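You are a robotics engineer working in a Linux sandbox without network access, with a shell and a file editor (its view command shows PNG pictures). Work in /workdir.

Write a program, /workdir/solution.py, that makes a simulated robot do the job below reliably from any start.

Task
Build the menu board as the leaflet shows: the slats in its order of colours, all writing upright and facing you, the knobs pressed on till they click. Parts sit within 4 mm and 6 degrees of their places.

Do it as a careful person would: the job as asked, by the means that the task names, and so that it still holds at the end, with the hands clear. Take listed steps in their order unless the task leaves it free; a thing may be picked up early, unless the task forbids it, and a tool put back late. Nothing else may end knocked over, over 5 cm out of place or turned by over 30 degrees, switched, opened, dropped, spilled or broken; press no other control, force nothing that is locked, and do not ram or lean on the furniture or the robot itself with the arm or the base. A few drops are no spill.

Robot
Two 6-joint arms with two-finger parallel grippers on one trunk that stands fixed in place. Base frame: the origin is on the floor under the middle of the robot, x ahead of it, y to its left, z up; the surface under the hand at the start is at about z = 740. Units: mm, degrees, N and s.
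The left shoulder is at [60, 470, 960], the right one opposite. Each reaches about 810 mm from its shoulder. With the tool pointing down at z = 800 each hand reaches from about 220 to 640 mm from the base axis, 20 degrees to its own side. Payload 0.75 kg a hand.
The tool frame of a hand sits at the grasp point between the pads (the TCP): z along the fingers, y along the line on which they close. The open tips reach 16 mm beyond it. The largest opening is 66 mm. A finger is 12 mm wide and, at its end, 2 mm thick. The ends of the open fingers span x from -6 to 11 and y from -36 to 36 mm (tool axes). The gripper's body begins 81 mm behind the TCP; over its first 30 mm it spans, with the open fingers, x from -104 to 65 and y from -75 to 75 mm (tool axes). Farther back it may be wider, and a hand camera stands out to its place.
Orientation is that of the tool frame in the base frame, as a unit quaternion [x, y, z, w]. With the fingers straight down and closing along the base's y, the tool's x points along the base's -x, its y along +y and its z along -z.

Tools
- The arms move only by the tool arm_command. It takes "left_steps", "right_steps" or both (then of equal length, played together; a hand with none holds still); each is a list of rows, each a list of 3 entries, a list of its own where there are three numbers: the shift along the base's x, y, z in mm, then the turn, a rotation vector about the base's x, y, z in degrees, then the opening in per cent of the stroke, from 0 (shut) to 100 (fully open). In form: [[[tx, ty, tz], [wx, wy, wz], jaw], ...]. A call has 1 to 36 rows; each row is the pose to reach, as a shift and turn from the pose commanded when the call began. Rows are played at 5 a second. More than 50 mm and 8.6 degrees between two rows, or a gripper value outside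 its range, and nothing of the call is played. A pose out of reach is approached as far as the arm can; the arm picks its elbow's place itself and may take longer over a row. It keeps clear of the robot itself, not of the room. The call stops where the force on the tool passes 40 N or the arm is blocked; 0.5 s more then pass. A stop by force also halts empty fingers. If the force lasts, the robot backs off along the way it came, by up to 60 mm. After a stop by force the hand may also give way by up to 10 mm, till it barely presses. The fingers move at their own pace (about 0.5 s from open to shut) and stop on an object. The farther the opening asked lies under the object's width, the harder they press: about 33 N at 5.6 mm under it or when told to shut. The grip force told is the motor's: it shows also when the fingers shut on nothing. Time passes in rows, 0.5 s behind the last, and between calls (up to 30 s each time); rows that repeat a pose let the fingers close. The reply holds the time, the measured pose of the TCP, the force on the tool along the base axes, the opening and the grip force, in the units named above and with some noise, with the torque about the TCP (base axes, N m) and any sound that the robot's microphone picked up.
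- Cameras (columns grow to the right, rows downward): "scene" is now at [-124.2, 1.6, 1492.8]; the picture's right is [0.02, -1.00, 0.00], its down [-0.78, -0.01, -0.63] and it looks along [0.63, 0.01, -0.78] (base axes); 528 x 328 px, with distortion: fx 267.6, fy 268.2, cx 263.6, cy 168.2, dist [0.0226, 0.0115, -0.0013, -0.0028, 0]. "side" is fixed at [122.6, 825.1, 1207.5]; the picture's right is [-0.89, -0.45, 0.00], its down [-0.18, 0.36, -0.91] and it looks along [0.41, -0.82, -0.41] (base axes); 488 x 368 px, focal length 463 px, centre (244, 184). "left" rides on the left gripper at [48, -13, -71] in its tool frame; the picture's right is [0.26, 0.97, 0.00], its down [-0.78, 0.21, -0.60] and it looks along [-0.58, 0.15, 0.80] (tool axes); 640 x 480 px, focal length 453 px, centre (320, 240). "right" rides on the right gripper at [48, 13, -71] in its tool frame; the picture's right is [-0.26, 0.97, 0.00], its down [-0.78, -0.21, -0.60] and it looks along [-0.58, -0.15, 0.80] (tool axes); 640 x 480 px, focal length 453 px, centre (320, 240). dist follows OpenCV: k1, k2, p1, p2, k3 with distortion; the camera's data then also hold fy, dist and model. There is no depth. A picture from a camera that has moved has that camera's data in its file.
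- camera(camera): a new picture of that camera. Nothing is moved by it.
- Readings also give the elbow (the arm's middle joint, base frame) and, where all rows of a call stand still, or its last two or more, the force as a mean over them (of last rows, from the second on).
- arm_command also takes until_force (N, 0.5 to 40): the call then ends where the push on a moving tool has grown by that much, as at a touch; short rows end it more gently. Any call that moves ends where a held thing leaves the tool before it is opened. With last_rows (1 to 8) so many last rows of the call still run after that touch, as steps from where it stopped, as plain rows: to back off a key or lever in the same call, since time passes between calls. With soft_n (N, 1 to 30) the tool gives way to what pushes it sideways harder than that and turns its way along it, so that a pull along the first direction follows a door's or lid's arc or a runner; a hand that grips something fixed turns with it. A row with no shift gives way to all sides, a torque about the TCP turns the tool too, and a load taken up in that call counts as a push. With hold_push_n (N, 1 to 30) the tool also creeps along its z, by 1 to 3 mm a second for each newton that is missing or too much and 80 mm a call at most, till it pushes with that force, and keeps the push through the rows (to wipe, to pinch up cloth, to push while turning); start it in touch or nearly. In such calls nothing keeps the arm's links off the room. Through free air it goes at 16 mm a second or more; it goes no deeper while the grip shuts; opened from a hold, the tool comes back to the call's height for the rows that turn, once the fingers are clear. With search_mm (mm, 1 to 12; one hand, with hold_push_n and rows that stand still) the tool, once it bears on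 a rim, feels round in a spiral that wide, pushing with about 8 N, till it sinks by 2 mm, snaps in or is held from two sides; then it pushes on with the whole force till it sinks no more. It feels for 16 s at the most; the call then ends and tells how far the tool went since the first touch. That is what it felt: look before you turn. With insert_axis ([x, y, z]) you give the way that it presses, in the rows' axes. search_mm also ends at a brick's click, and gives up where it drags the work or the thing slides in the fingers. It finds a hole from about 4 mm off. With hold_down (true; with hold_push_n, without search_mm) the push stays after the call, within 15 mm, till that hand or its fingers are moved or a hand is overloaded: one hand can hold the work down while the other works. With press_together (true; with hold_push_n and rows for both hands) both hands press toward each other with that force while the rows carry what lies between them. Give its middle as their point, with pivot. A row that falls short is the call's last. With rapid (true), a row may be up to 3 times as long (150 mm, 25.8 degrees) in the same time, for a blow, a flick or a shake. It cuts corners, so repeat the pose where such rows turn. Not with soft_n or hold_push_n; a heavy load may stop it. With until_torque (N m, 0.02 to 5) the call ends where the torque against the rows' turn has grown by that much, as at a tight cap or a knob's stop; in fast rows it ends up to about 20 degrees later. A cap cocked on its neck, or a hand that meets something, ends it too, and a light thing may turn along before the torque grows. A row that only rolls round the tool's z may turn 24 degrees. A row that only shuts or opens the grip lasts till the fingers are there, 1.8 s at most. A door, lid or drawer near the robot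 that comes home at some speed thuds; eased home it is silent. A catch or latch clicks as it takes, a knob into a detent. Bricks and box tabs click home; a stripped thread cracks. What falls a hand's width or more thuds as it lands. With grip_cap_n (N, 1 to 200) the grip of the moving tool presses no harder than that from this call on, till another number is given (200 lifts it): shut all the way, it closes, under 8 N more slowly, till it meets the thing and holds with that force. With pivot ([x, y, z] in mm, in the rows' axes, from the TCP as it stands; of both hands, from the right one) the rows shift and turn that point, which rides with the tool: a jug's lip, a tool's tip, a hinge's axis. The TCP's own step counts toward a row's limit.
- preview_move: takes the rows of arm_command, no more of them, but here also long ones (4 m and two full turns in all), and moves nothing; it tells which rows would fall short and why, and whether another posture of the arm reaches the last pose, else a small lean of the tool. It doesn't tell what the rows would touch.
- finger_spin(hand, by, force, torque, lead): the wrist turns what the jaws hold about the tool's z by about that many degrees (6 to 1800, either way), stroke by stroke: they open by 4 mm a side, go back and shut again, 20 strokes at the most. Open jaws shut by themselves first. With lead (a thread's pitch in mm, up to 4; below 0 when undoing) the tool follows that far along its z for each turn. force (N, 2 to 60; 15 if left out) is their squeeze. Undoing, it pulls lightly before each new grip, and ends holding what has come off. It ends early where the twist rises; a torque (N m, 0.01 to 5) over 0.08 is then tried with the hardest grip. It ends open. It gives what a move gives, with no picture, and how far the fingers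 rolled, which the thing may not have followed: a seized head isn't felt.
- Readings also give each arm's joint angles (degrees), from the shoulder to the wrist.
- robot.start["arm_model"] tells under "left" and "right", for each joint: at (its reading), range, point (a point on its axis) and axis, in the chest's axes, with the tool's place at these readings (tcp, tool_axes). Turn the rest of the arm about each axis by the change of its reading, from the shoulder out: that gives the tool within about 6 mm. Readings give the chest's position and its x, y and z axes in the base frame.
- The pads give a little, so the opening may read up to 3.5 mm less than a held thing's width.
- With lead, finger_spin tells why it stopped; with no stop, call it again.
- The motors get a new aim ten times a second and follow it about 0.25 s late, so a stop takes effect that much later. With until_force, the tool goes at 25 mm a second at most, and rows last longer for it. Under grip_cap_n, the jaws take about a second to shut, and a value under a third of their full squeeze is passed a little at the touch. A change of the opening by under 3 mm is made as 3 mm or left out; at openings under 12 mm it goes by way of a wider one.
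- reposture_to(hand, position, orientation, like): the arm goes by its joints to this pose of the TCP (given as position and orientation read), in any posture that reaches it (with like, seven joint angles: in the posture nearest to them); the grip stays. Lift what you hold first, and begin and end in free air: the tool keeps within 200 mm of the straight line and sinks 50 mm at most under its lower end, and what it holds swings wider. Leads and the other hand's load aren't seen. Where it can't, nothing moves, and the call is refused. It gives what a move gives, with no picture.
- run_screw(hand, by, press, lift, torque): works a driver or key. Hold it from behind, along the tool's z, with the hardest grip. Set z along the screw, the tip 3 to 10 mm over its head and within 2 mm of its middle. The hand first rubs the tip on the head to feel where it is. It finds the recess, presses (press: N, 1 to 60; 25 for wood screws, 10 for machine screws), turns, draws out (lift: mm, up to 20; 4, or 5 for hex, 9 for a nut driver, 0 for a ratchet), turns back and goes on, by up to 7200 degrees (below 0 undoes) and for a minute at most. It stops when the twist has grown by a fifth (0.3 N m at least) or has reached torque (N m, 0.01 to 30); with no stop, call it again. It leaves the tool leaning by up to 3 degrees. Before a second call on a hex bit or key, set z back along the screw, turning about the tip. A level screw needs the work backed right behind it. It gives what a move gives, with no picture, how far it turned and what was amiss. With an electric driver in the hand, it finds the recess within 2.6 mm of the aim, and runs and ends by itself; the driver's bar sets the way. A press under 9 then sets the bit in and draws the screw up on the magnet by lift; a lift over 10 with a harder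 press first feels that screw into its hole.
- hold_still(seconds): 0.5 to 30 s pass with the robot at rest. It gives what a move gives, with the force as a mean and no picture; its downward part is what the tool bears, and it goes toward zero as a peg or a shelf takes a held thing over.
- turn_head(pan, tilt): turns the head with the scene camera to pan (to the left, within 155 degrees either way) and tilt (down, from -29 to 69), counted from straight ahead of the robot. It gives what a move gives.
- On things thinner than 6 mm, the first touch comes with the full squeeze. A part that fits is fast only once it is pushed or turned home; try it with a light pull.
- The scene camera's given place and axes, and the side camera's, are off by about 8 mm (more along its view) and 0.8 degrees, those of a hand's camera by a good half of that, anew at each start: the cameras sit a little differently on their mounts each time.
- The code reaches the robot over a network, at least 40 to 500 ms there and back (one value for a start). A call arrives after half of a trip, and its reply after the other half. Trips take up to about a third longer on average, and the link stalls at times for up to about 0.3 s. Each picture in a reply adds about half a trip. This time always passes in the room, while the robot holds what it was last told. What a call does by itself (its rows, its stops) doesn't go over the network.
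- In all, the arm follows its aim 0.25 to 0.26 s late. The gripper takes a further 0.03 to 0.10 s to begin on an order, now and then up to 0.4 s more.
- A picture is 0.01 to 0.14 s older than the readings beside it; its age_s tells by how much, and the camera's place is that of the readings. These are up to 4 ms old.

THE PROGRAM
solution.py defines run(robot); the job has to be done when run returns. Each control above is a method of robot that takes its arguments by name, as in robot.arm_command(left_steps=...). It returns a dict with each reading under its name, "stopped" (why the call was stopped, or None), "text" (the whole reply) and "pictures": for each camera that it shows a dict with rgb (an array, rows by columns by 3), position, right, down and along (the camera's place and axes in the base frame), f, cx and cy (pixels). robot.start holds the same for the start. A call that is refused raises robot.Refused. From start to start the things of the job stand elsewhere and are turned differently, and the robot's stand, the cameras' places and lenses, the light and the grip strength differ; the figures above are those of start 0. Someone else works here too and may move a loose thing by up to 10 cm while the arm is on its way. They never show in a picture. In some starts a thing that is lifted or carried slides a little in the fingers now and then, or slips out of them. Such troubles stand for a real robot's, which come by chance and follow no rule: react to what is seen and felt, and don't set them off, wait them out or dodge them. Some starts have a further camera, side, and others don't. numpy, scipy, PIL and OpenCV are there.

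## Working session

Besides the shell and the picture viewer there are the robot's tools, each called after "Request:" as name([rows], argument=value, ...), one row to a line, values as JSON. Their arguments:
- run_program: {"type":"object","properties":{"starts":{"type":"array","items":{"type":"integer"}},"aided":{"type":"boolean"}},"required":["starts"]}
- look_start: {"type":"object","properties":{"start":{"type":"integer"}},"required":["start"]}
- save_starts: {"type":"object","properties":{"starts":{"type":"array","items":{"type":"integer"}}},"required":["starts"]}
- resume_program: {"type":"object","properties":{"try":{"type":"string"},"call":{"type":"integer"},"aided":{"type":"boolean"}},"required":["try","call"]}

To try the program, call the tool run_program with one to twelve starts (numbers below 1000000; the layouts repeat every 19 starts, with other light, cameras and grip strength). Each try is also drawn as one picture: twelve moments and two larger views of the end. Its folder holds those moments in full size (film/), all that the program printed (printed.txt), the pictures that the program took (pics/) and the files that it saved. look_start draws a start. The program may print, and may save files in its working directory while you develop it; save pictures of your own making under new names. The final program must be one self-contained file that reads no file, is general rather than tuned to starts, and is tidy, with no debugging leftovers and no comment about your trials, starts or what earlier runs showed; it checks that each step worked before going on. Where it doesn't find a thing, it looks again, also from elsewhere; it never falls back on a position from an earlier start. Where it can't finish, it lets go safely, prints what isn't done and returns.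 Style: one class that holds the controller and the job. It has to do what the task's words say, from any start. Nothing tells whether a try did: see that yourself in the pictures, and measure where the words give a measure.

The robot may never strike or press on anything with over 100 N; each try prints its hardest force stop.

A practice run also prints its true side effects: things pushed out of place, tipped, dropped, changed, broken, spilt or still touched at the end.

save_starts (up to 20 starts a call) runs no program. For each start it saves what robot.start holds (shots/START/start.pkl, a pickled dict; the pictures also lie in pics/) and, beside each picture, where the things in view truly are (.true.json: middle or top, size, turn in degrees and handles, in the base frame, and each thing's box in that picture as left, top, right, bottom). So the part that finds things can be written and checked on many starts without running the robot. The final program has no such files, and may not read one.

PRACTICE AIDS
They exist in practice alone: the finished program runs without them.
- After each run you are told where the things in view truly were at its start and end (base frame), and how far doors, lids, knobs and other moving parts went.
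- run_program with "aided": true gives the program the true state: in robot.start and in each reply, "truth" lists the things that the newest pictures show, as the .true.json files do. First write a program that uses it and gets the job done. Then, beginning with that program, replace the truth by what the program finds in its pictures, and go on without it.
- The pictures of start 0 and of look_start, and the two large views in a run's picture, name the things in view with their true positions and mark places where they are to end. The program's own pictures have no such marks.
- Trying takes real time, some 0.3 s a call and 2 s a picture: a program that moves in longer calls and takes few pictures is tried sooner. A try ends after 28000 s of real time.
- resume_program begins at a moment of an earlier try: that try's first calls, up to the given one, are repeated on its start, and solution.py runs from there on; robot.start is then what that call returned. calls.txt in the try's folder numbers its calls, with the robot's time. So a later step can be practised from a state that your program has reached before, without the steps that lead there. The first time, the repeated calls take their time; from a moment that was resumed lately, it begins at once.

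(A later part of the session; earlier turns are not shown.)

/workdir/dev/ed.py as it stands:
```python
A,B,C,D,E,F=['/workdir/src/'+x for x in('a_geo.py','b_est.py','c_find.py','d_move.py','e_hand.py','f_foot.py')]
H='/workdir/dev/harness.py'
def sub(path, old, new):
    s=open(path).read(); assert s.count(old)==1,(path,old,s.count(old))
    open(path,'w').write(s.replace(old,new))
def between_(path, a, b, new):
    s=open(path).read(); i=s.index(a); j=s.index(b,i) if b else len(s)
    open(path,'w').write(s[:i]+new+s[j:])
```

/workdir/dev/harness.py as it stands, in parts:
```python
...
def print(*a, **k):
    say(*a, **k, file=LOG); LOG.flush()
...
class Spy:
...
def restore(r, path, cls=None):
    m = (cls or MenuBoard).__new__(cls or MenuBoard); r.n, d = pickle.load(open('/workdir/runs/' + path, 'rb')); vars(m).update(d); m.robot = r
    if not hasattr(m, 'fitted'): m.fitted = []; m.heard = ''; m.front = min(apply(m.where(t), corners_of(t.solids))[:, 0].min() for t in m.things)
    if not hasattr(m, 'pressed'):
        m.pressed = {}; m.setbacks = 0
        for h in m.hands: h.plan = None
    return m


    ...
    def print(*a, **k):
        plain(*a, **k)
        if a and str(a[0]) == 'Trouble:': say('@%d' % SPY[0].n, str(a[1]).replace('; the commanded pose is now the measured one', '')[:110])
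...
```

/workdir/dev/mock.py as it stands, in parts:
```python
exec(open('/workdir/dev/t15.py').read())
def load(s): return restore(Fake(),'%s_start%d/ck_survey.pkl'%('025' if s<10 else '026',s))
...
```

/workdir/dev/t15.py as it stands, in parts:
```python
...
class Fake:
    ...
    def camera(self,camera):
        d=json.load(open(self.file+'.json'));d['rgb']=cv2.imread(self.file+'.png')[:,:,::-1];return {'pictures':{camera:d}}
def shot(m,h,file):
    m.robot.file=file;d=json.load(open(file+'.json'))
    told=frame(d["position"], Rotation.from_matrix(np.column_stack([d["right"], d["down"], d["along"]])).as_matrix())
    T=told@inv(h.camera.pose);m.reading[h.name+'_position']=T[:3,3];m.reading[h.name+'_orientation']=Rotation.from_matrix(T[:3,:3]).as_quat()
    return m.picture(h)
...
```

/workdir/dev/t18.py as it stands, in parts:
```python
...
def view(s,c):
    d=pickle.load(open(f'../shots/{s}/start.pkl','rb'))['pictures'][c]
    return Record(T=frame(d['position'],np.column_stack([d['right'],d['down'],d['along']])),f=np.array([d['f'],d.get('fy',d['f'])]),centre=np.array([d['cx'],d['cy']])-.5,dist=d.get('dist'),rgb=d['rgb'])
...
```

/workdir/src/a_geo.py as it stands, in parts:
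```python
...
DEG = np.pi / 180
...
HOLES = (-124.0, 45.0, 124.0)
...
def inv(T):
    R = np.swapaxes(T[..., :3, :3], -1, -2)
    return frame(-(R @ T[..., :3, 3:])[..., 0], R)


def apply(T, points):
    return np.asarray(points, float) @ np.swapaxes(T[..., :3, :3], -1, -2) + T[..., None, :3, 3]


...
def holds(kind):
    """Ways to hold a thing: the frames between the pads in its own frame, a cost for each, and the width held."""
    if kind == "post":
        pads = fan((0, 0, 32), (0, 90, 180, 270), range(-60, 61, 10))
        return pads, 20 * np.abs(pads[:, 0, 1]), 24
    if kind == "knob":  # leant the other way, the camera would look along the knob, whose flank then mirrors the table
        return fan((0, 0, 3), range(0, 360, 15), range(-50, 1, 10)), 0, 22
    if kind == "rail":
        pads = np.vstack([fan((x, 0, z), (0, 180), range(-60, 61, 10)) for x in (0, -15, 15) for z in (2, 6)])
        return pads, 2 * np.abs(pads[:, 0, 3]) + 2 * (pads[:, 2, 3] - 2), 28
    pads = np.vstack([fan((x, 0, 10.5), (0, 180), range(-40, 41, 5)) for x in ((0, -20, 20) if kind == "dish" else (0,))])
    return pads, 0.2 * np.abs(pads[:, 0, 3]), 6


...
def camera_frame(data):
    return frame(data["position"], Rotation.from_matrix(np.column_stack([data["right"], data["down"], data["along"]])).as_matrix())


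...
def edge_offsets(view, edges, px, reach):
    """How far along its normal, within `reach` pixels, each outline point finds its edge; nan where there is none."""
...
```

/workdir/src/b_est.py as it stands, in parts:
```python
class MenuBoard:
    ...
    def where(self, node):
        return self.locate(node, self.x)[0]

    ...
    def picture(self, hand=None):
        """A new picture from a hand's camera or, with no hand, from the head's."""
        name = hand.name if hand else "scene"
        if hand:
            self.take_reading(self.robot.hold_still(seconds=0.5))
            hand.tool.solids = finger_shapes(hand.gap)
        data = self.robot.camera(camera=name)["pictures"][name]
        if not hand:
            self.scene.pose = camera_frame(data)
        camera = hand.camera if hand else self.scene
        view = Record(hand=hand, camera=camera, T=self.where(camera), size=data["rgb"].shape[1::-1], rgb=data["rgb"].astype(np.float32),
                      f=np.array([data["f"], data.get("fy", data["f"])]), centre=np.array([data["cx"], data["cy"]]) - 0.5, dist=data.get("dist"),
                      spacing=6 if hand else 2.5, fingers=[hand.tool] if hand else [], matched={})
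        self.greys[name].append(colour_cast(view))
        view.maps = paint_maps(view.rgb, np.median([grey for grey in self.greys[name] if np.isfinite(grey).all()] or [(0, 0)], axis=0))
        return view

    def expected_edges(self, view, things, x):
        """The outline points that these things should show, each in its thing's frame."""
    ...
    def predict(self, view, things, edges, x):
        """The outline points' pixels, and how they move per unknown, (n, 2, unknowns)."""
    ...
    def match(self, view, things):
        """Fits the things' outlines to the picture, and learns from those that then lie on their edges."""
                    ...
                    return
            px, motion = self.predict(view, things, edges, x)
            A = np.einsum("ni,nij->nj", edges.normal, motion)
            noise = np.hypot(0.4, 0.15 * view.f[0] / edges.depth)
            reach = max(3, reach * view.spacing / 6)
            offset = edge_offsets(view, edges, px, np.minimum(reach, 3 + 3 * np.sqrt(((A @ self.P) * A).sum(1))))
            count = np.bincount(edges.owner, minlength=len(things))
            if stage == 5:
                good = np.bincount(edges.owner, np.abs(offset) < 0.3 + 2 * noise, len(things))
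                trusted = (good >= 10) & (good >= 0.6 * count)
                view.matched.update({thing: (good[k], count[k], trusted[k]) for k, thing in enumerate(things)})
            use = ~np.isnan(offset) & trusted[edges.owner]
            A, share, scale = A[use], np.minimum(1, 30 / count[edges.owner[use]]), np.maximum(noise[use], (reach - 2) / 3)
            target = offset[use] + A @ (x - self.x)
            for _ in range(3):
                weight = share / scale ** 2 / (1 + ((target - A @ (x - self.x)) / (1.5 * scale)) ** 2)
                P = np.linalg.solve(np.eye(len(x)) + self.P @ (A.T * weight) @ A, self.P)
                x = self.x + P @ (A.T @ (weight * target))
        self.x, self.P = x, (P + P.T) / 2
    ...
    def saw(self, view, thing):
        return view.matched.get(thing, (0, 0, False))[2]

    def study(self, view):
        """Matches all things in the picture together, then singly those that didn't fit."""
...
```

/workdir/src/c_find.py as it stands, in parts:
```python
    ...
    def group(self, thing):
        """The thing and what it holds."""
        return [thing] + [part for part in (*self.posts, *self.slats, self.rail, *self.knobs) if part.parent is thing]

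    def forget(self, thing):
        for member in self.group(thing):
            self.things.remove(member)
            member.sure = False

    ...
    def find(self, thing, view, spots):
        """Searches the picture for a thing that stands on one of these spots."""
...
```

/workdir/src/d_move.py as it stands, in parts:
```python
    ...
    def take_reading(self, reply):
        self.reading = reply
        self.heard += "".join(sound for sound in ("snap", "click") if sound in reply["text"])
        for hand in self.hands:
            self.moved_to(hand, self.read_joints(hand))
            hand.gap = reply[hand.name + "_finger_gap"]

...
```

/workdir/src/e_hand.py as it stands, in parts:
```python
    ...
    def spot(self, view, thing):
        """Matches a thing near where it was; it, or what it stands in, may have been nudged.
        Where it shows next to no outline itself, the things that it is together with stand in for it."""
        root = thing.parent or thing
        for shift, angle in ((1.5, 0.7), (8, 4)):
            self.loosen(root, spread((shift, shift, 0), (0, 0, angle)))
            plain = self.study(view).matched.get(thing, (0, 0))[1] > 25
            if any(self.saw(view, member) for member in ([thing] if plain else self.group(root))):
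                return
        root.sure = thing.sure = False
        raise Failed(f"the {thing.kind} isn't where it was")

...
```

```bash
cd /workdir; cat dev/t15.py; cat > dev/replay.py <<'E'
exec(open('/workdir/dev/t15.py').read())
import glob,re
from PIL import Image
def pics(run):
    d='/workdir/runs/'+run
    calls=[int(l.split()[0]) for l in open(d+'/calls.txt') if l.split()[-1]=='camera']
    fs=sorted((f for f in glob.glob(d+'/pics/*.png') if not os.path.basename(f).startswith('000_')),key=lambda f:int(os.path.basename(f).split('_')[0]))
    return dict(zip(calls,fs))
class Replay:
    n=0;truth=[]
    class Refused(Exception): pass
    def hold_still(s,seconds): return s.reading
    def camera(s,camera): return {'pictures':{camera:s.data}}
def take(m,f,gap=None):
    r=m.robot;r.data=json.load(open(f[:-3]+'json'));r.data['rgb']=np.array(Image.open(f).convert('RGB'))
    name=os.path.basename(f)[:-4].split('_')[1]
    if name=='scene': return m.picture()
    h=getattr(m,name);T=camera_frame(r.data)@inv(h.camera.pose)
    r.reading=dict(m.reading);r.reading[name+'_position']=T[:3,3];r.reading[name+'_orientation']=Rotation.from_matrix(T[:3,:3]).as_quat();r.reading['text']=''
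    if gap is not None: r.reading[name+'_finger_gap']=gap
    return m.picture(h)
def steps_of(run):
    d='/workdir/runs/'+run;cks=sorted(int(f[-8:-4]) for f in glob.glob(d+'/ck_[0-9][0-9][0-9][0-9].pkl'))
    for l in open(d+'/log.txt'):
        g=re.match(r'(FIT|ASIDE|DRAG) (\w+) call (\d+)',l)
        if g and int(g[3])-1 in cks: yield g[1],g[2],int(g[3])
def ends_stat(m,v,t):
    e=m.expected_edges(v,[t],m.x)
    if len(e.owner)<3: return np.zeros(6,int)
    px,mo=m.predict(v,[t],e,m.x);off=edge_offsets(v,e,px,np.full(len(px),3.));hit=np.abs(off)<0.3+2*np.hypot(0.4,0.15*v.f[0]/e.depth);out=[hit.sum(),len(hit)]
    for a in (0,1):
        d=mo[:,:,t.slot.start+a];k=np.abs((d*e.normal).sum(1))>0.6*np.linalg.norm(d,axis=1);out+=[(hit&k).sum(),k.sum()]
    return np.array(out)
E
cat > dev/t40.py <<'E'
exec(open('/workdir/dev/replay.py').read())
res=[]
for run in sys.argv[2:]:
    P=pics(run);calls=sorted(P)
    for what,kind,n in steps_of(run):
        m=restore(Replay(),'%s/ck_%04d.pkl'%(run,n-1))
        if any(h.load for h in m.hands) or n not in P: continue
        m.study(take(m,P[n]));i=calls.index(n)
        for k in (1,2):
            if i+k>=len(calls) or 'scene' in P[calls[i+k]]: break
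            v=take(m,P[calls[i+k]],{'foot':27,'post':42,'rail':46,'knob':40}.get(kind,24))
            t=min((t for t in m.things if t.kind==kind and t not in m.fitted),key=lambda t:np.linalg.norm((m.where(t)-m.where(v.hand.tool))[:2,3]))
            try: m.spot(v,t);ok=True
            except Failed: ok=False
            root=t.parent or t
            res.append((run,calls[i+k],kind,k,ok,ends_stat(m,v,t),[(x.kind,ends_stat(m,v,x)) for x in m.group(root) if x is not t]))
            if not ok: break
pickle.dump(res,open(sys.argv[1],'wb'))
E
cd dev; (time python3 t40.py /tmp/r1.pkl 035_start44 035_start45 035_start46 035_start47 032_start34 032_start37 032_start38 032_start39 >/tmp/o1.txt 2>&1 &  time python3 t40.py /tmp/r2.pkl 035_start48 035_start49 035_start50 035_start51 032_start40 032_start41 032_start42 032_start43 > /tmp/o2.txt 2>&1; wait); tail -5 /tmp/o1.txt /tmp/o2.txt
```

```text
import pickle,numpy as np,sys,glob,json,cv2
src=''.join(open(p).read() for p in sorted(glob.glob('/workdir/src/[a-y]_*.py')))+open('/workdir/dev/harness.py').read()
__name__='offline';exec(src)
class Fake:
    n=0
    def camera(self,camera):
        d=json.load(open(self.file+'.json'));d['rgb']=cv2.imread(self.file+'.png')[:,:,::-1];return {'pictures':{camera:d}}
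def shot(m,h,file):
    m.robot.file=file;d=json.load(open(file+'.json'))
    told=frame(d["position"], Rotation.from_matrix(np.column_stack([d["right"], d["down"], d["along"]])).as_matrix())
    T=told@inv(h.camera.pose);m.reading[h.name+'_position']=T[:3,3];m.reading[h.name+'_orientation']=Rotation.from_matrix(T[:3,:3]).as_quat()
    return m.picture(h)
def residuals(m,v,t):
    e=m.expected_edges(v,[t],m.x);px=project(v,e.points)[0];o=edge_offsets(v,e,px,np.full(len(px),4.))
    key=np.round(np.arctan2(e.normal[:,1],e.normal[:,0])/DEG/30).astype(int)*1000+e.solid
    for k in np.unique(key):
        s=key==k
        if s.sum()>2 and np.isfinite(o[s]).any(): print('  ',t.kind,'solid',e.solid[s][0],'n',s.sum(),'local',e.local[s].mean(0).round(),'depth %.0f'%e.depth[s].mean(),'off med %.2f sd %.2f'%(np.nanmedian(o[s]),np.nanstd(o[s])))
Still running in the background as job /tmp/bash_jobs.1000/f3c10e39b472 (pid 7686).
```

```bash
cd /workdir; tail -n 5 /tmp/o1.txt; tail -n 5 /tmp/o2.txt; cat > dev/t41.py <<'E'
import pickle,numpy as np,collections
R=sum((pickle.load(open(f,'rb')) for f in('/tmp/r1.pkl','/tmp/r2.pkl')),[])
print(len(R))
for kind in ('foot','rail','post','dish','price','knob'):
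    r=[x for x in R if x[2]==kind];ok=[x for x in r if x[4]];S=np.array([x[5] for x in ok])
    print(kind,len(r),'ok',len(ok),'count pct',np.percentile(S[:,1],[0,5,50]),'ends count pct',np.percentile(S[:,3],[0,5,25,50]),'ratio pct',np.percentile(S[:,2]/np.maximum(S[:,3],1),[0,2,10,50]).round(2))
    for x in sorted(ok,key=lambda x:x[5][2]-0.35*x[5][3])[:5]: print('    ',x[:4],x[5])
    print('   failed',[(x[0],x[1],x[3],tuple(x[5][:2])) for x in r if not x[4]][:12])
G=collections.defaultdict(list)
for x in R:
    if x[4]:
        for k,s in x[6]: G[k].append((s,x[:4]))
for k,v in G.items():
    print('group',k,len(v))
    for a in (0,2,4): print('    ',a,[(tuple(int(i) for i in s[a:a+2]),w[0][-2:],w[1]) for s,w in sorted(v,key=lambda z:z[0][a]-0.3*z[0][a+1])[:6]])
E
python3 dev/t41.py
```

```text
559
foot 76 ok 75 count pct [41.  79.5 96. ] ends count pct [36. 53. 58. 65.] ratio pct [0.76 0.84 0.93 0.97]
     ('035_start47', 113, 'foot', 1) [39 41 35 36  4  5]
     ('035_start51', 98, 'foot', 1) [ 89 104  44  58  45  46]
     ('032_start40', 154, 'foot', 1) [91 94 49 51 43 44]
     ('032_start41', 77, 'foot', 1) [88 92 49 51 40 42]
     ('035_start44', 58, 'foot', 2) [79 92 56 69 24 24]
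   failed [('035_start45', 112, 2, (np.int64(0), np.int64(92)))]
rail 54 ok 52 count pct [178.  184.2 215. ] ends count pct [ 0.    0.   13.75 27.5 ] ratio pct [0.   0.   0.04 1.  ]
     ('035_start51', 526, 'rail', 2) [173 193   0  14 173 182]
     ('035_start51', 523, 'rail', 1) [153 193   0  11 153 184]
     ('035_start47', 592, 'rail', 2) [205 205   0   0 205 205]
     ('035_start49', 514, 'rail', 2) [179 182   0   0 179 182]
     ('032_start40', 133, 'rail', 2) [205 205   0   0 205 205]
   failed [('032_start37', 81, 1, (np.int64(0), np.int64(224))), ('032_start41', 557, 1, (np.int64(0), np.int64(214)))]
post 90 ok 90 count pct [ 0.   19.45 40.  ] ends count pct [ 0.  6.  9. 11.] ratio pct [0.   0.39 0.9  1.  ]
     ('032_start40', 207, 'post', 1) [0 0 0 0 0 0]
     ('032_start40', 210, 'post', 2) [0 0 0 0 0 0]
     ('032_start43', 237, 'post', 2) [32 33  1  2 31 31]
     ('032_start43', 234, 'post', 1) [33 35  4  5 29 30]
     ('035_start51', 124, 'post', 2) [33 34  5  6 28 28]
   failed []
dish 120 ok 120 count pct [67. 69. 85.] ends count pct [2.   2.   2.75 3.  ] ratio pct [0. 0. 0. 1.]
     ('035_start44', 348, 'dish', 2) [ 97 100   0   3  97  97]
     ('035_start46', 401, 'dish', 2) [95 98  0  3 95 95]
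     ('032_start37', 488, 'dish', 2) [91 94  0  3 91 91]
     ('032_start37', 561, 'dish', 2) [91 94  0  3 91 91]
     ('035_start48', 501, 'dish', 2) [93 98  0  3 93 95]
   failed []
price 120 ok 120 count pct [37.   41.95 54.  ] ends count pct [2. 3. 3. 3.] ratio pct [0.62 1.   1.   1.  ]
     ('035_start46', 288, 'price', 1) [45 46  2  2 43 44]
     ('035_start46', 361, 'price', 1) [48 48  2  2 46 46]
     ('035_start46', 434, 'price', 1) [46 46  2  2 44 44]
     ('032_start40', 353, 'price', 1) [40 44  2  2 38 42]
     ('032_start40', 571, 'price', 1) [46 46  2  2 44 44]
   failed []
knob 99 ok 80 count pct [15.  20.  48.5] ends count pct [ 9.   11.95 21.   25.  ] ratio pct [0.6  0.63 0.71 0.86]
     ('035_start46', 506, 'knob', 1) [12 17  8 13  8  8]
     ('035_start49', 703, 'knob', 1) [30 42 12 20 18 22]
     ('035_start45', 738, 'knob', 1) [28 28  9  9 19 19]
     ('032_start40', 82, 'knob', 1) [19 20 10 10  9 10]
     ('032_start39', 610, 'knob', 1) [31 32 11 11 22 23]
   failed [('035_start45', 689, 1, (np.int64(0), np.int64(0))), ('035_start49', 595, 1, (np.int64(0), np.int64(24))), ('035_start50', 592, 1, (np.int64(5), np.int64(17))), ('032_start41', 616, 1, (np.int64(0), np.int64(0))), ('032_start41', 628, 1, (np.int64(3), np.int64(8))), ('032_start41', 642, 1, (np.int64(0), np.int64(0))), ('032_start41', 654, 1, (np.int64(0), np.int64(0))), ('032_start41', 667, 1, (np.int64(0), np.int64(0))), ('032_start41', 680, 1, (np.int64(0), np.int64(0))), ('032_start41', 694, 1, (np.int64(0), np.int64(0))), ('032_start41', 707, 1, (np.int64(0), np.int64(0))), ('032_start42', 661, 1, (np.int64(1), np.int64(11)))]
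group post rack 90
     0 [((0, 0), '46', 142), ((0, 0), '51', 159), ((4, 4), '51', 162), ((20, 20), '46', 145), ((32, 34), '46', 73), ((33, 33), '41', 185)]
     2 [((0, 0), '46', 142), ((0, 0), '51', 159), ((2, 2), '51', 162), ((14, 14), '46', 145), ((24, 24), '41', 185), ((25, 27), '46', 73)]
     4 [((0, 0), '46', 142), ((0, 0), '38', 203), ((0, 0), '38', 206), ((0, 0), '51', 124), ((0, 0), '51', 159), ((5, 15), '40', 279)]
group post 90
     0 [((0, 0), '44', 81), ((0, 0), '44', 84), ((0, 0), '45', 152), ((0, 0), '45', 152), ((0, 0), '45', 155), ((0, 0), '45', 155)]
     2 [((0, 1), '40', 210), ((0, 0), '44', 81), ((0, 0), '44', 84), ((0, 0), '45', 152), ((0, 0), '45', 152), ((0, 0), '45', 155)]
     4 [((0, 1), '47', 177), ((0, 1), '51', 121), ((0, 0), '44', 81), ((0, 0), '44', 84), ((0, 0), '45', 152), ((0, 0), '45', 152)]
group dish rack 120
     0 [((22, 24), '39', 221), ((40, 78), '40', 389), ((40, 41), '42', 486), ((41, 44), '41', 340), ((40, 40), '49', 345), ((41, 43), '45', 506)]
     2 [((12, 14), '42', 483), ((12, 13), '42', 486), ((12, 13), '43', 421), ((13, 14), '45', 506), ((13, 14), '45', 509), ((13, 14), '39', 299)]
     4 [((4, 33), '40', 389), ((7, 7), '39', 221), ((8, 9), '49', 174), ((14, 27), '50', 262), ((10, 10), '44', 204), ((11, 11), '48', 352)]
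group dish 180
     0 [((0, 4), '49', 342), ((0, 0), '44', 201), ((0, 0), '44', 204), ((0, 0), '44', 274), ((0, 0), '44', 277), ((0, 0), '44', 345)]
     2 [((0, 0), '44', 201), ((0, 0), '44', 201), ((0, 0), '44', 201), ((0, 0), '44', 204), ((0, 0), '44', 204), ((0, 0), '44', 204)]
     4 [((0, 4), '49', 342), ((0, 0), '44', 201), ((0, 0), '44', 204), ((0, 0), '44', 274), ((0, 0), '44', 277), ((0, 0), '44', 345)]
group price rack 120
     0 [((38, 89), '46', 291), ((48, 78), '49', 383), ((49, 72), '49', 380), ((60, 97), '38', 441), ((56, 75), '40', 428), ((51, 58), '49', 302)]
     2 [((29, 40), '49', 305), ((29, 36), '49', 302), ((38, 62), '46', 291), ((31, 38), '51', 343), ((34, 39), '39', 335), ((45, 69), '48', 465)]
     4 [((1, 30), '46', 291), ((2, 25), '38', 438), ((5, 29), '46', 288), ((0, 12), '40', 428), ((7, 32), '40', 574), ((4, 20), '49', 380)]
group price 180
     0 [((0, 0), '44', 239), ((0, 0), '44', 242), ((0, 0), '44', 310), ((0, 0), '44', 313), ((0, 0), '44', 381), ((0, 0), '44', 384)]
     2 [((0, 2), '43', 314), ((0, 0), '44', 239), ((0, 0), '44', 242), ((0, 0), '44', 242), ((0, 0), '44', 310), ((0, 0), '44', 313)]
     4 [((0, 0), '44', 239), ((0, 0), '44', 242), ((0, 0), '44', 310), ((0, 0), '44', 313), ((0, 0), '44', 381), ((0, 0), '44', 384)]
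```

```bash
cd /workdir; grep "inch\|feel" runs/035_start45/log.txt | sed -n 12,62p | sed 's/ *inch //; s/  */ /g' | cut -c1-230
```

```text
right post at [0.37 1.49 0.27] want [-0.24 -0.97 -2.2 ] got [ 0.13 0.18 -0.1 ] dcmd [ 0. -0. 0.4 -0.25 -0.27 -0.07] dq [ 0.01 -0.13 0.27 0.01 -0.25 -0.18] lag [-0.02 -1.41 -0.47 0.13 0.22 -0.22] f [3.9, 5.3, 3.1]
right post at [0.5 1.67 0.17] want [-0.33 -1.09 -2.2 ] got [ 0.03 -0.12 -0. ] dcmd [ 0. -0. 0.39 -0.08 -0.24 0.02] dq [-0.01 -0.22 0.43 0.01 -0.3 -0.2 ] lag [-0.02 -1.28 -0.34 -0.13 0.2 -0.11] f [4.4, 5.9, 4.1]
right post at [0.53 1.55 0.17] want [-0.34 -1.01 -2.2 ] got [-0.02 0.09 -0.01] dcmd [ 0. -0. 0.4 -0.07 -0.26 0.49] dq [ 0.01 0.01 -0.02 -0.01 -0. 0.18] lag [-0.02 -1.05 -0.37 -0.22 0.26 0.11] f [3.2, 4.3, 4.4]
right post at [0.5 1.65 0.16] want [-0.33 -1.07 -2.2 ] got [ 0.25 -0.24 -0.11] dcmd [-0. -0. 0.39 -0.07 -0.25 0.02] dq [ 0.05 -0.39 0.77 -0.14 -0.61 0.17] lag [-0.03 -1.07 0.05 -0.27 0. 0.43] f [4.3, 7.0, 7.3]
right post at [0.76 1.41 0.05] want [-0.49 -0.92 -2.2 ] got [-0.08 0.27 0.12] dcmd [ 0. -0. 0.4 -0.03 -0.25 -0.49] dq [-0.04 -0.17 0.32 0.12 -0.26 -0.08] lag [-0.08 -0.67 -0.32 -0.21 0.36 0.27] f [-0.3, 1.0, 3.8]
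 feel 211 False steps 8 [0. 0.] [ 1.67 -0.72 0.17] [-0.3, 1.0, 3.8]
right post at [-2.19 0.19 6.82] want [ 1.6 0.39 -2.2 ] got [ 1.64 -0.08 -3.34] dcmd [ 0.35 -0.67 0.43 -0.29 -0.68 -0.15] dq [-0.05 0. 0.63 -0.1 -0.83 -0.36] lag [-0.56 -0.63 -0.1 0.15 -0.2 -0.55] f [0.0, 1.3, 0.2]
right post at [-0.55 0.1 3.48] want [ 0.53 0.44 -0.6 ] got [ 0. -0.11 -0.11] dcmd [ 0. -0. 0.13 -0.01 -0.25 0.02] dq [-0.01 -0.02 0.06 0. -0.04 -0.01] lag [-0.15 -1.3 -0.3 -0.04 -0.05 -0.34] f [0.2, 0.2, 0.4]
right post at [-0.54 -0.01 3.37] want [ 0.53 0.52 -0.6 ] got [ 2.26 1.9 -1.19] dcmd [ 0. 0. 0.13 -0. -0.27 0.02] dq [ 0.05 -0.07 0.4 -0.15 -0.9 0. ] lag [-0.15 -1.27 -0.23 -0.06 -0.27 -0.31] f [3.8, 4.9, 0.3]
right post at [1.72 1.89 2.18] want [-0.94 -0.72 -0.6 ] got [-2.74 -1.27 -1.83] dcmd [-0. -0. 0.09 0.18 0.35 0.03] dq [-0.03 -0.03 0.38 0.27 0.09 -0. ] lag [-0.2 -1.21 -0.5 0.08 0.36 -0.29] f [2.6, 4.1, -0.5]
right post at [-1.02 0.62 0.35] want [ 0.84 0.11 -2.2 ] got [ 0. -0.01 -0.01] dcmd [ 0. -0. 0.43 -0.22 -0.82 -0.08] dq [0. 0. 0. 0. 0. 0.] lag [-0.17 -1.18 -0.79 -0.01 0.63 -0.25] f [1.0, 2.6, 2.4]
right post at [-1.02 0.61 0.35] want [ 0.84 0.11 -2.2 ] got [ 0.51 0.18 -0.01] dcmd [-0. -0. 0.43 -0.08 -0.57 -0.08] dq [-0.03 0.15 -0.28 0. 0.13 -0.01] lag [-0.17 -1.18 -0.36 -0.23 -0.19 -0.33] f [-0.6, -1.2, 1.7]
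right post at [-0.51 0.79 0.33] want [ 0.51 -0. -2.2 ] got [ 2.48 2.01 -0.06] dcmd [ 0. -0. 0.43 -0.05 -0.51 -0.07] dq [-0.03 -0.04 0.14 -0.03 -0.67 -0.07] lag [-0.14 -1.32 0.35 -0.31 -0.89 -0.39] f [4.5, 4.9, 7.1]
right post at [1.97 2.8 0.27] want [-1.11 -1.31 -2.2 ] got [0.39 0.18 0.02] dcmd [ 0. -0. 0.39 0. -0.11 -0.05] dq [ 0.01 -0.67 1.3 -0.01 -1.08 -0.09] lag [-0.11 -1.28 0.63 -0.33 -0.73 -0.39] f [3.8, 5.0, 8.8]
right post at [2.36 2.98 0.3 ] want [-1.36 -1.43 -2.2 ] got [-0.26 -0.29 -0. ] dcmd [ 0. -0. 0.38 0.02 -0.07 -0.07] dq [-0. -0.12 0.22 0.03 -0.09 -0.27] lag [-0.12 -0.61 -0.28 -0.32 0.24 -0.35] f [-2.2, -0.6, 5.0]
 feel 227 False steps 9 [0.27 0.79] [ 2.63 -2.17 0.29] [-2.2, -0.6, 5.0]
right post at [-1.63 -0.04 3.85] want [ 0.61 -0.38 -0.6 ] got [ 1.43 -1.44 -0.75] dcmd [-0. 0.7 0.1 -0.23 -0.14 0.5 ] dq [ 0.01 -0.19 0.46 -0.36 -0.37 0.1 ] lag [-0.1 -2.56 0.28 -0.07 -0.39 -0.15] f [0.7, 3.1, -0.9]
right post at [-0.2 -1.48 3.1 ] want [-0.31 0.56 -0.6 ] got [-0.1 -0.3 -0.01] dcmd [ 0. -0. 0.13 0.22 -0.18 0.02] dq [-0.02 0.12 -0.23 0.01 0.23 0. ] lag [-0.11 -1.67 -0.08 0.06 -0.15 0.26] f [2.0, 2.8, -0.2]
right post at [-0.3 -1.78 3.08] want [-0.25 0.75 -0.6 ] got [-0.62 0.47 0.01] dcmd [ 0. -0. 0.14 0.12 -0.21 0.02] dq [ 0.01 -0.03 0.06 0.1 -0.05 0.16] lag [-0.09 -1.79 0.29 0.27 -0.56 0.27] f [1.1, -0.3, -1.2]
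right post at [-0.92 -1.31 3.1 ] want [ 0.16 0.45 -0.6 ] got [ 0.69 1.25 -1.18] dcmd [ 0. -0. 0.13 0.04 -0.21 -0.46] dq [-0.03 0.03 0.2 0.11 -0.47 -0. ] lag [-0.11 -1.76 0.36 0.28 -0.73 0.13] f [4.4, 5.3, 0.4]
right post at [-0.23 -0.05 1.92] want [-0.29 -0.37 -0.6 ] got [-0. -0.11 -0. ] dcmd [ 0. -0. 0.11 0. -0.03 -0.1 ] dq [-0.01 -0.02 0.05 0. -0.02 -0.01] lag [-0.08 -1.79 0.29 0.21 -0.46 -0.33] f [3.2, 4.3, -0.3]
right post at [-0.24 -0.16 1.92] want [-0.29 -0.3 -2.2 ] got [-0.72 2.02 -0.94] dcmd [ 0. 0. 0.42 0.02 -0.36 -0.15] dq [-0. -0.08 0.39 0.37 -0.53 -0.43] lag [-0.08 -1.77 0.35 0.21 -0.47 -0.42] f [3.1, 2.8, 0.9]
right post at [-0.96 1.86 0.98] want [ 0.18 -1.61 -2.2 ] got [-0.04 -0.64 -0.72] dcmd [-0. -0. 0.38 -0.31 -0.22 0.47] dq [ 0.04 -0.32 0.73 -0.12 -0.52 -0. ] lag [-0.07 -1.69 0.38 -0.14 -0.3 -0.14] f [5.0, 7.3, 4.5]
right post at [-1. 1.22 0.26] want [ 0.21 -1.19 -2.2 ] got [-0.03 -0.01 -0. ] dcmd [ 0. 0. 0.39 -0.16 -0.29 0.05] dq [ 0. -0.01 0.02 -0.01 -0.02 0.17] lag [-0.11 -1.37 0.03 -0.34 0. 0.33] f [1.1, 2.5, 2.2]
right post at [-1.03 1.2 0.26] want [ 0.22 -1.19 -2.2 ] got [0.27 0.14 0.02] dcmd [-0. 0. 0.39 -0.16 -0.29 -0.44] dq [ 0. -0.3 0.59 -0. -0.51 -0.05] lag [-0.11 -1.36 0.4 -0.48 -0.27 0.21] f [5.1, 6.6, 7.0]
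 feel 243 False steps 9 [-0.68 -0.62] [1.35 0.72 0.28] [5.1, 6.6, 7.0]
right post at [ 1.07 0.16 10.74] want [-0.07 -0.14 -2.2 ] got [-0.7 -1.32 -4.07] dcmd [-0. -0.72 0.42 0. -0.41 0.01] dq [ 0.03 0.05 0.64 -0.1 -0.47 0.14] lag [-0.08 -0.76 0.54 -0. -0.64 -0.22] f [3.3, 4.7, 1.1]
right post at [ 0.37 -1.16 6.67] want [ 0.39 0.72 -2.2 ] got [ 1.12 0.51 -4.32] dcmd [ 0. -0. 0.44 0.16 -0.6 -0.12] dq [-0.04 0.05 0.76 0.01 -1.02 -0.14] lag [-0.12 -1.53 0.31 0.11 -0.59 -0.35] f [4.2, 5.5, 0.4]
right post at [ 1.49 -0.65 2.35] want [-0.33 0.39 -0.6 ] got [-0.93 1.55 0.14] dcmd [-0. -0. 0.13 0.1 -0.14 -0.08] dq [ 0.04 -0.04 0.08 0.25 -0.16 -0.33] lag [-0.08 -1.57 -0. 0.25 -0.17 -0.33] f [2.1, 3.9, 0.6]
right post at [0.56 0.9 2.49] want [ 0.27 -0.62 -0.6 ] got [-1.59 -1.11 -0.21] dcmd [ 0. -0. 0.1 -0.22 -0.06 0.54] dq [-0.02 -0.18 0.37 0.13 0.03 0.11] lag [-0.12 -1.53 0.04 0.1 -0.16 -0.08] f [-1.8, -1.2, -0.6]
right post at [-1.04 -0.21 2.28] want [ 1.31 0.1 -0.6 ] got [ 3.07 0.07 -0.23] dcmd [-0. -0. 0.12 -0.16 -0.29 0.03] dq [-0.02 0.08 -0.1 -0.36 -0.29 -0.14] lag [-0.1 -1.35 -0.23 -0.24 -0.25 0.34] f [3.0, 4.7, 0.9]
right post at [ 2.03 -0.14 2.05] want [-0.69 0.05 -0.6 ] got [ 0.06 0.17 -1.21] dcmd [-0. -0. 0.12 0.2 -0.06 0.11] dq [ 0.01 0.08 0.08 -0.02 -0.18 0.32] lag [-0.08 -1.43 -0.01 -0.04 -0.25 0.51] f [3.1, 4.0, 1.0]
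right post at [2.09 0.03 0.84] want [-0.72 -0.06 -2.2 ] got [ 0.19 0.16 -0.1 ] dcmd [ 0. -0. 0.42 0.11 -0.36 -0.53] dq [ 0. -0.12 0.24 -0. -0.24 -0.02] lag [-0.1 -1.51 0.03 0.18 -0.13 0.3 ] f [2.6, 3.4, 2.4]
right post at [2.28 0.19 0.74] want [-0.85 -0.16 -2.2 ] got [-0.28 0.08 -0.09] dcmd [ 0. -0. 0.42 0.11 -0.33 -0.14] dq [-0.04 -0.05 0.11 0.13 -0.07 -0.07] lag [-0.1 -1.39 0.2 0.29 -0.25 -0.21] f [5.3, 5.9, 6.1]
right post at [2. 0.27 0.65] want [-0.67 -0.21 -2.2 ] got [0.31 0.21 0.03] dcmd [-0. -0. 0.42 0.08 -0.34 -0.14] dq [ 0.01 -0.46 0.9 0.01 -0.76 -0.22] lag [-0.06 -1.35 0.51 0.27 -0.51 -0.29] f [3.5, 2.5, 3.4]
right post at [2.31 0.48 0.68] want [-0.87 -0.35 -2.2 ] got [-0.28 0.72 -0.25] dcmd [ 0. -0. 0.42 0.09 -0.3 -0.06] dq [-0.05 -0.29 0.63 0.24 -0.57 -0.15] lag [-0.07 -0.88 0.03 0.35 -0.09 -0.2 ] f [5.0, 4.3, 7.5]
right post at [2.03 1.19 0.43] want [-0.69 -0.81 -2.2 ] got [ 0.09 -0.02 0.01] dcmd [-0. 0. 0.4 0.01 -0.25 -0.05] dq [-0. -0.19 0.36 -0. -0.3 0.05] lag [-0.02 -0.59 -0.18 0.19 0.18 -0.11] f [3.6, 3.8, 8.3]
 feel 261 False steps 11 [ 0.97 -0.06] [ 1.09 -2.15 0.44] [3.6, 3.8, 8.3]
right post at [-0.41 0.15 7.37] want [-0.35 0.55 -2.2 ] got [-0.29 -0.64 -1.73] dcmd [ 0. -0.77 0.44 0.13 -0.49 -0.65] dq [-0.02 0.05 0.23 0.01 -0.15 0.04] lag [-0.15 -0.5 -0.2 -0. -0.03 0.25] f [2.2, 2.1, 0.4]
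right post at [-0.7 -0.49 5.64] want [-0.16 0.96 -2.2 ] got [ 0.4 0.08 -5.44] dcmd [ 0. -0. 0.45 0.16 -0.58 -0.27] dq [-0.01 -0.13 1.3 0.06 -1.37 -0.58] lag [-0.14 -1.31 0.01 0.12 -0.37 -0.44] f [5.8, 5.0, 0.3]
right post at [-0.3 -0.41 0.2 ] want [-0.43 0.91 -2.2 ] got [-0.79 0.75 -0.48] dcmd [ 0. -0. 0.45 0.18 -0.56 -0.05] dq [-0.02 0.01 0.1 0.23 -0.13 0.09] lag [-0.12 -1.18 -0.83 0.22 0.42 -0.13] f [3.6, 5.0, 1.5]
right post at [-1.09 0.35 -0.28] want [ 0.09 0.42 -2.2 ] got [ 0.7 -0.14 -1.22] dcmd [-0. 0. 0.44 0.06 -0.54 -0.13] dq [-0.06 0.15 -0.05 0. -0.09 0.01] lag [-0.11 -1.19 -0.48 0.18 -0.02 -0.27] f [3.6, 4.4, 3.2]
right post at [-0.38 0.2 -1.5 ] want [-0.37 0.52 -2.2 ] got [ 0.16 -0.11 -0.11] dcmd [-0. -0. 0.44 0.13 -0.5 -0.18] dq [-0.02 0.02 -0.02 0.03 0.02 -0.35] lag [-0.05 -1.34 0.01 0.24 -0.47 -0.41] f [1.4, 1.9, 0.6]
right post at [-0.22 0.09 -1.6 ] want [-0.48 0.59 -2.2 ] got [ 0.22 0.61 -2.79] dcmd [-0. 0. 0.45 0.15 -0.51 0.01] dq [-0.03 -0.13 0.81 0.14 -0.92 -0.07] lag [-0.02 -1.36 0.47 0.34 -0.99 -0.24] f [3.1, 1.2, 1.0]
 feel 274 True steps 6 [-0.95 1. ] [ 0.68 -0.01 -4.4 ] [3.1, 1.2, 1.0]
right post at [-0.63 -0.69 7.58] want [ 0.41 0.45 -2.2 ] got [ 0.4 0.37 -0.19] dcmd [ 0.32 -0.78 0.46 0.05 -0.67 -0.06] dq [-0. -0.01 0.07 0.01 -0.17 -0.02] lag [-0.54 0.03 -0.85 0.08 0.19 -0.32] f [1.2, 1.6, 0.0]
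right post at [-0.24 -0.32 7.39] want [ 0.15 0.21 -2.2 ] got [ 2.34 1.17 -2.38] dcmd [-0. 0. 0.45 0.05 -0.6 -0.06] dq [-0.01 -0.02 0.55 -0.05 -1.11 0.07] lag [-0.22 -0.73 -0.46 0.12 -0.31 -0.36] f [2.0, 2.5, 0.8]
right post at [2.11 0.84 5.01] want [-1.37 -0.55 -2.2 ] got [-2.02 -1.9 -4.58] dcmd [-0. -0. 0.43 0.12 -0.29 -0.17] dq [ 0.01 0.1 0.69 0.02 -0.43 -0.23] lag [-0.21 -0.71 -0.55 0.22 0.2 -0.49] f [1.5, 1.7, 0.2]
right post at [ 0.09 -1.06 0.43] want [-0.06 0.69 -2.2 ] got [ 0.31 0.57 -0.09] dcmd [-0. -0. 0.47 0.15 -0.66 -0.13] dq [ 0.02 0.01 0.02 0.02 -0.13 -0.16] lag [-0.22 -0.81 -0.81 0.32 0.35 -0.43] f [1.1, 1.3, 0.4]
right post at [ 0.4 -0.48 0.34] want [-0.26 0.31 -2.2 ] got [1.27 1.14 0.14] dcmd [-0. 0. 0.46 0.12 -0.58 -0.02] dq [-0.01 -0.06 0.11 0.04 -0.4 0.03] lag [-0.24 -0.82 -0.36 0.45 -0.18 -0.41] f [1.5, 0.5, 0.8]
right post at [1.67 0.66 0.48] want [-1.09 -0.43 -2.2 ] got [ 0.34 1.2 -0.12] dcmd [-0. -0. 0.44 0.11 -0.36 -0.05] dq [-0.15 -0.01 0.11 0.41 -0.29 -0.16] lag [-0.23 -0.76 -0.01 0.53 -0.36 -0.45] f [3.3, 1.9, 7.1]
```

```bash
cd /workdir; python3 - <<'E'
exec(open('/workdir/dev/ed.py').read())
sub(B,'''                good = np.bincount(edges.owner, np.abs(offset) < 0.3 + 2 * noise, len(things))
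                trusted = (good >= 10) & (good >= 0.6 * count)
''','''                hit = np.abs(offset) < 0.3 + 2 * noise
                along = motion[np.arange(len(A)), :, np.array([thing.slot.start for thing in things])[edges.owner]]
                ends = np.abs((along * edges.normal).sum(1)) > 0.6 * np.linalg.norm(along, axis=1)
                good, slid = np.bincount(edges.owner, hit, len(things)), np.bincount(edges.owner, ends * (0.3 - hit), len(things)) > 2
                trusted = (good >= 10) & (good >= 0.6 * count) & ~slid  # a thing moved along itself still fits with its long edges
                view.slid = view.slid.difference(things).union(itertools.compress(things, slid))
''')
sub(B,"fingers=[hand.tool] if hand else [], matched={})","fingers=[hand.tool] if hand else [], matched={}, slid=set())")
sub(E,"            if any(self.saw(view, member) for member in ([thing] if plain else self.group(root))):","            if root not in view.slid and any(self.saw(view, member) for member in ([thing] if plain else self.group(root))):")
sub(A,'''        return pads, 2 * np.abs(pads[:, 0, 3]) + 2 * (pads[:, 2, 3] - 2), 28
''','''        x, _, z = np.moveaxis(apply(inv(pads), [(x, 0, 13) for x in HOLES]), -1, 0)
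        blind = (np.abs(np.arctan2(45 - x, 81 + z) - 36 * DEG) > 22 * DEG).all(1)  # no hole in the camera's view
        return pads, 2 * np.abs(pads[:, 0, 3]) + 2 * (pads[:, 2, 3] - 2) + 40 * blind, 28
''')
E
cat > dev/t42.py <<'E'
exec(open('/workdir/dev/replay.py').read())
p,c,w=holds('rail')
for i in range(0,len(p),13): print(p[i,:3,3],(c[i:i+13]>=39).astype(int))
for run in sys.argv[1:]:
    P=pics(run);calls=sorted(P)
    for what,kind,n in list(steps_of(run))[::-1][::3]:
        if what!='FIT': continue
        m=restore(Replay(),'%s/ck_%04d.pkl'%(run,n-1))
        if any(h.load for h in m.hands) or n not in P: continue
        v=take(m,P[n]);m.study(v);T=m.where(m.foot);m.forget(m.foot);t0=time.time();print(run,len(m.fitted),T[:2,3],end=' ');m.find(m.foot,v,m.SPOTS)
E
cd dev; python3 t42.py 035_start44 035_start46 035_start49 2>&1 | tail -40
```

```text
[0. 0. 2.] [0 0 0 0 0 0 0 0 0 1 1 1 0]
[0. 0. 2.] [0 0 0 0 0 1 1 1 1 1 1 1 1]
[0. 0. 6.] [0 0 0 0 0 0 0 0 0 0 1 1 0]
[0. 0. 6.] [0 0 0 0 0 1 1 1 1 1 1 1 1]
[-15.   0.   2.] [0 0 0 0 0 0 0 1 1 1 1 1 1]
[-15.   0.   2.] [0 0 0 0 0 1 1 1 1 1 1 1 1]
[-15.   0.   6.] [0 0 0 0 0 0 0 1 1 1 1 1 1]
[-15.   0.   6.] [0 0 0 0 0 1 1 1 1 1 1 1 1]
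[15.  0.  2.] [0 0 0 0 0 0 0 0 0 0 0 0 0]
[15.  0.  2.] [0 0 0 0 0 0 1 1 1 1 1 1 1]
[15.  0.  6.] [0 0 0 0 0 0 0 0 0 0 0 0 0]
[15.  0.  6.] [0 0 0 0 0 1 1 1 1 1 1 1 1]
035_start44 14 [439.9   -1.21] GUESS foot [0.51 0.25 0.23 0.22] [442.  -4.] -91
035_start44 11 [439.96  -1.23] GUESS foot [0.43 0.22 0.21 0.21] [442.  -2.] -92
035_start44 8 [440.1  -1.2] GUESS foot [0.53 0.25 0.22 0.21] [444.  -2.] -89
035_start44 5 [440.21  -1.12] GUESS foot [0.68 0.34 0.32 0.27] [442.  -2.] -91
035_start44 2 [440.26  -1.17] GUESS foot [0.85 0.38 0.38 0.38] [444.   0.] -91
035_start46 14 [432.53   1.78] GUESS foot [0.51 0.25 0.24 0.24] [432.   2.] -93
035_start46 11 [432.43   1.83] GUESS foot [0.43 0.23 0.22 0.22] [432.   2.] -93
035_start46 8 [432.39   1.81] GUESS foot [0.51 0.25 0.24 0.22] [432.   2.] -93
035_start46 5 [432.39   1.85] GUESS foot [0.66 0.33 0.28 0.27] [434.   4.] -91
035_start46 2 [432.56   1.96] GUESS foot [0.89 0.4  0.39 0.37] [434.   2.] -91
035_start49 14 [448.41  15.66] GUESS foot [0.48 0.24 0.23 0.22] [448.  14.] -88
035_start49 12 [448.47  15.66] GUESS foot [0.44 0.25 0.25 0.25] [448.  16.] -91
035_start49 9 [448.42  15.72] GUESS foot [0.47 0.27 0.26 0.24] [450.  16.] -91
035_start49 6 [448.42  15.61] GUESS foot [0.59 0.26 0.25 0.25] [450.  16.] -89
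035_start49 3 [448.4   15.69] GUESS foot [0.84 0.41 0.37 0.35] [450.  16.] -88
035_start49 0 [448.71  15.7 ] GUESS foot [0.95 0.59 0.57 0.55] [450.  16.] -89
```

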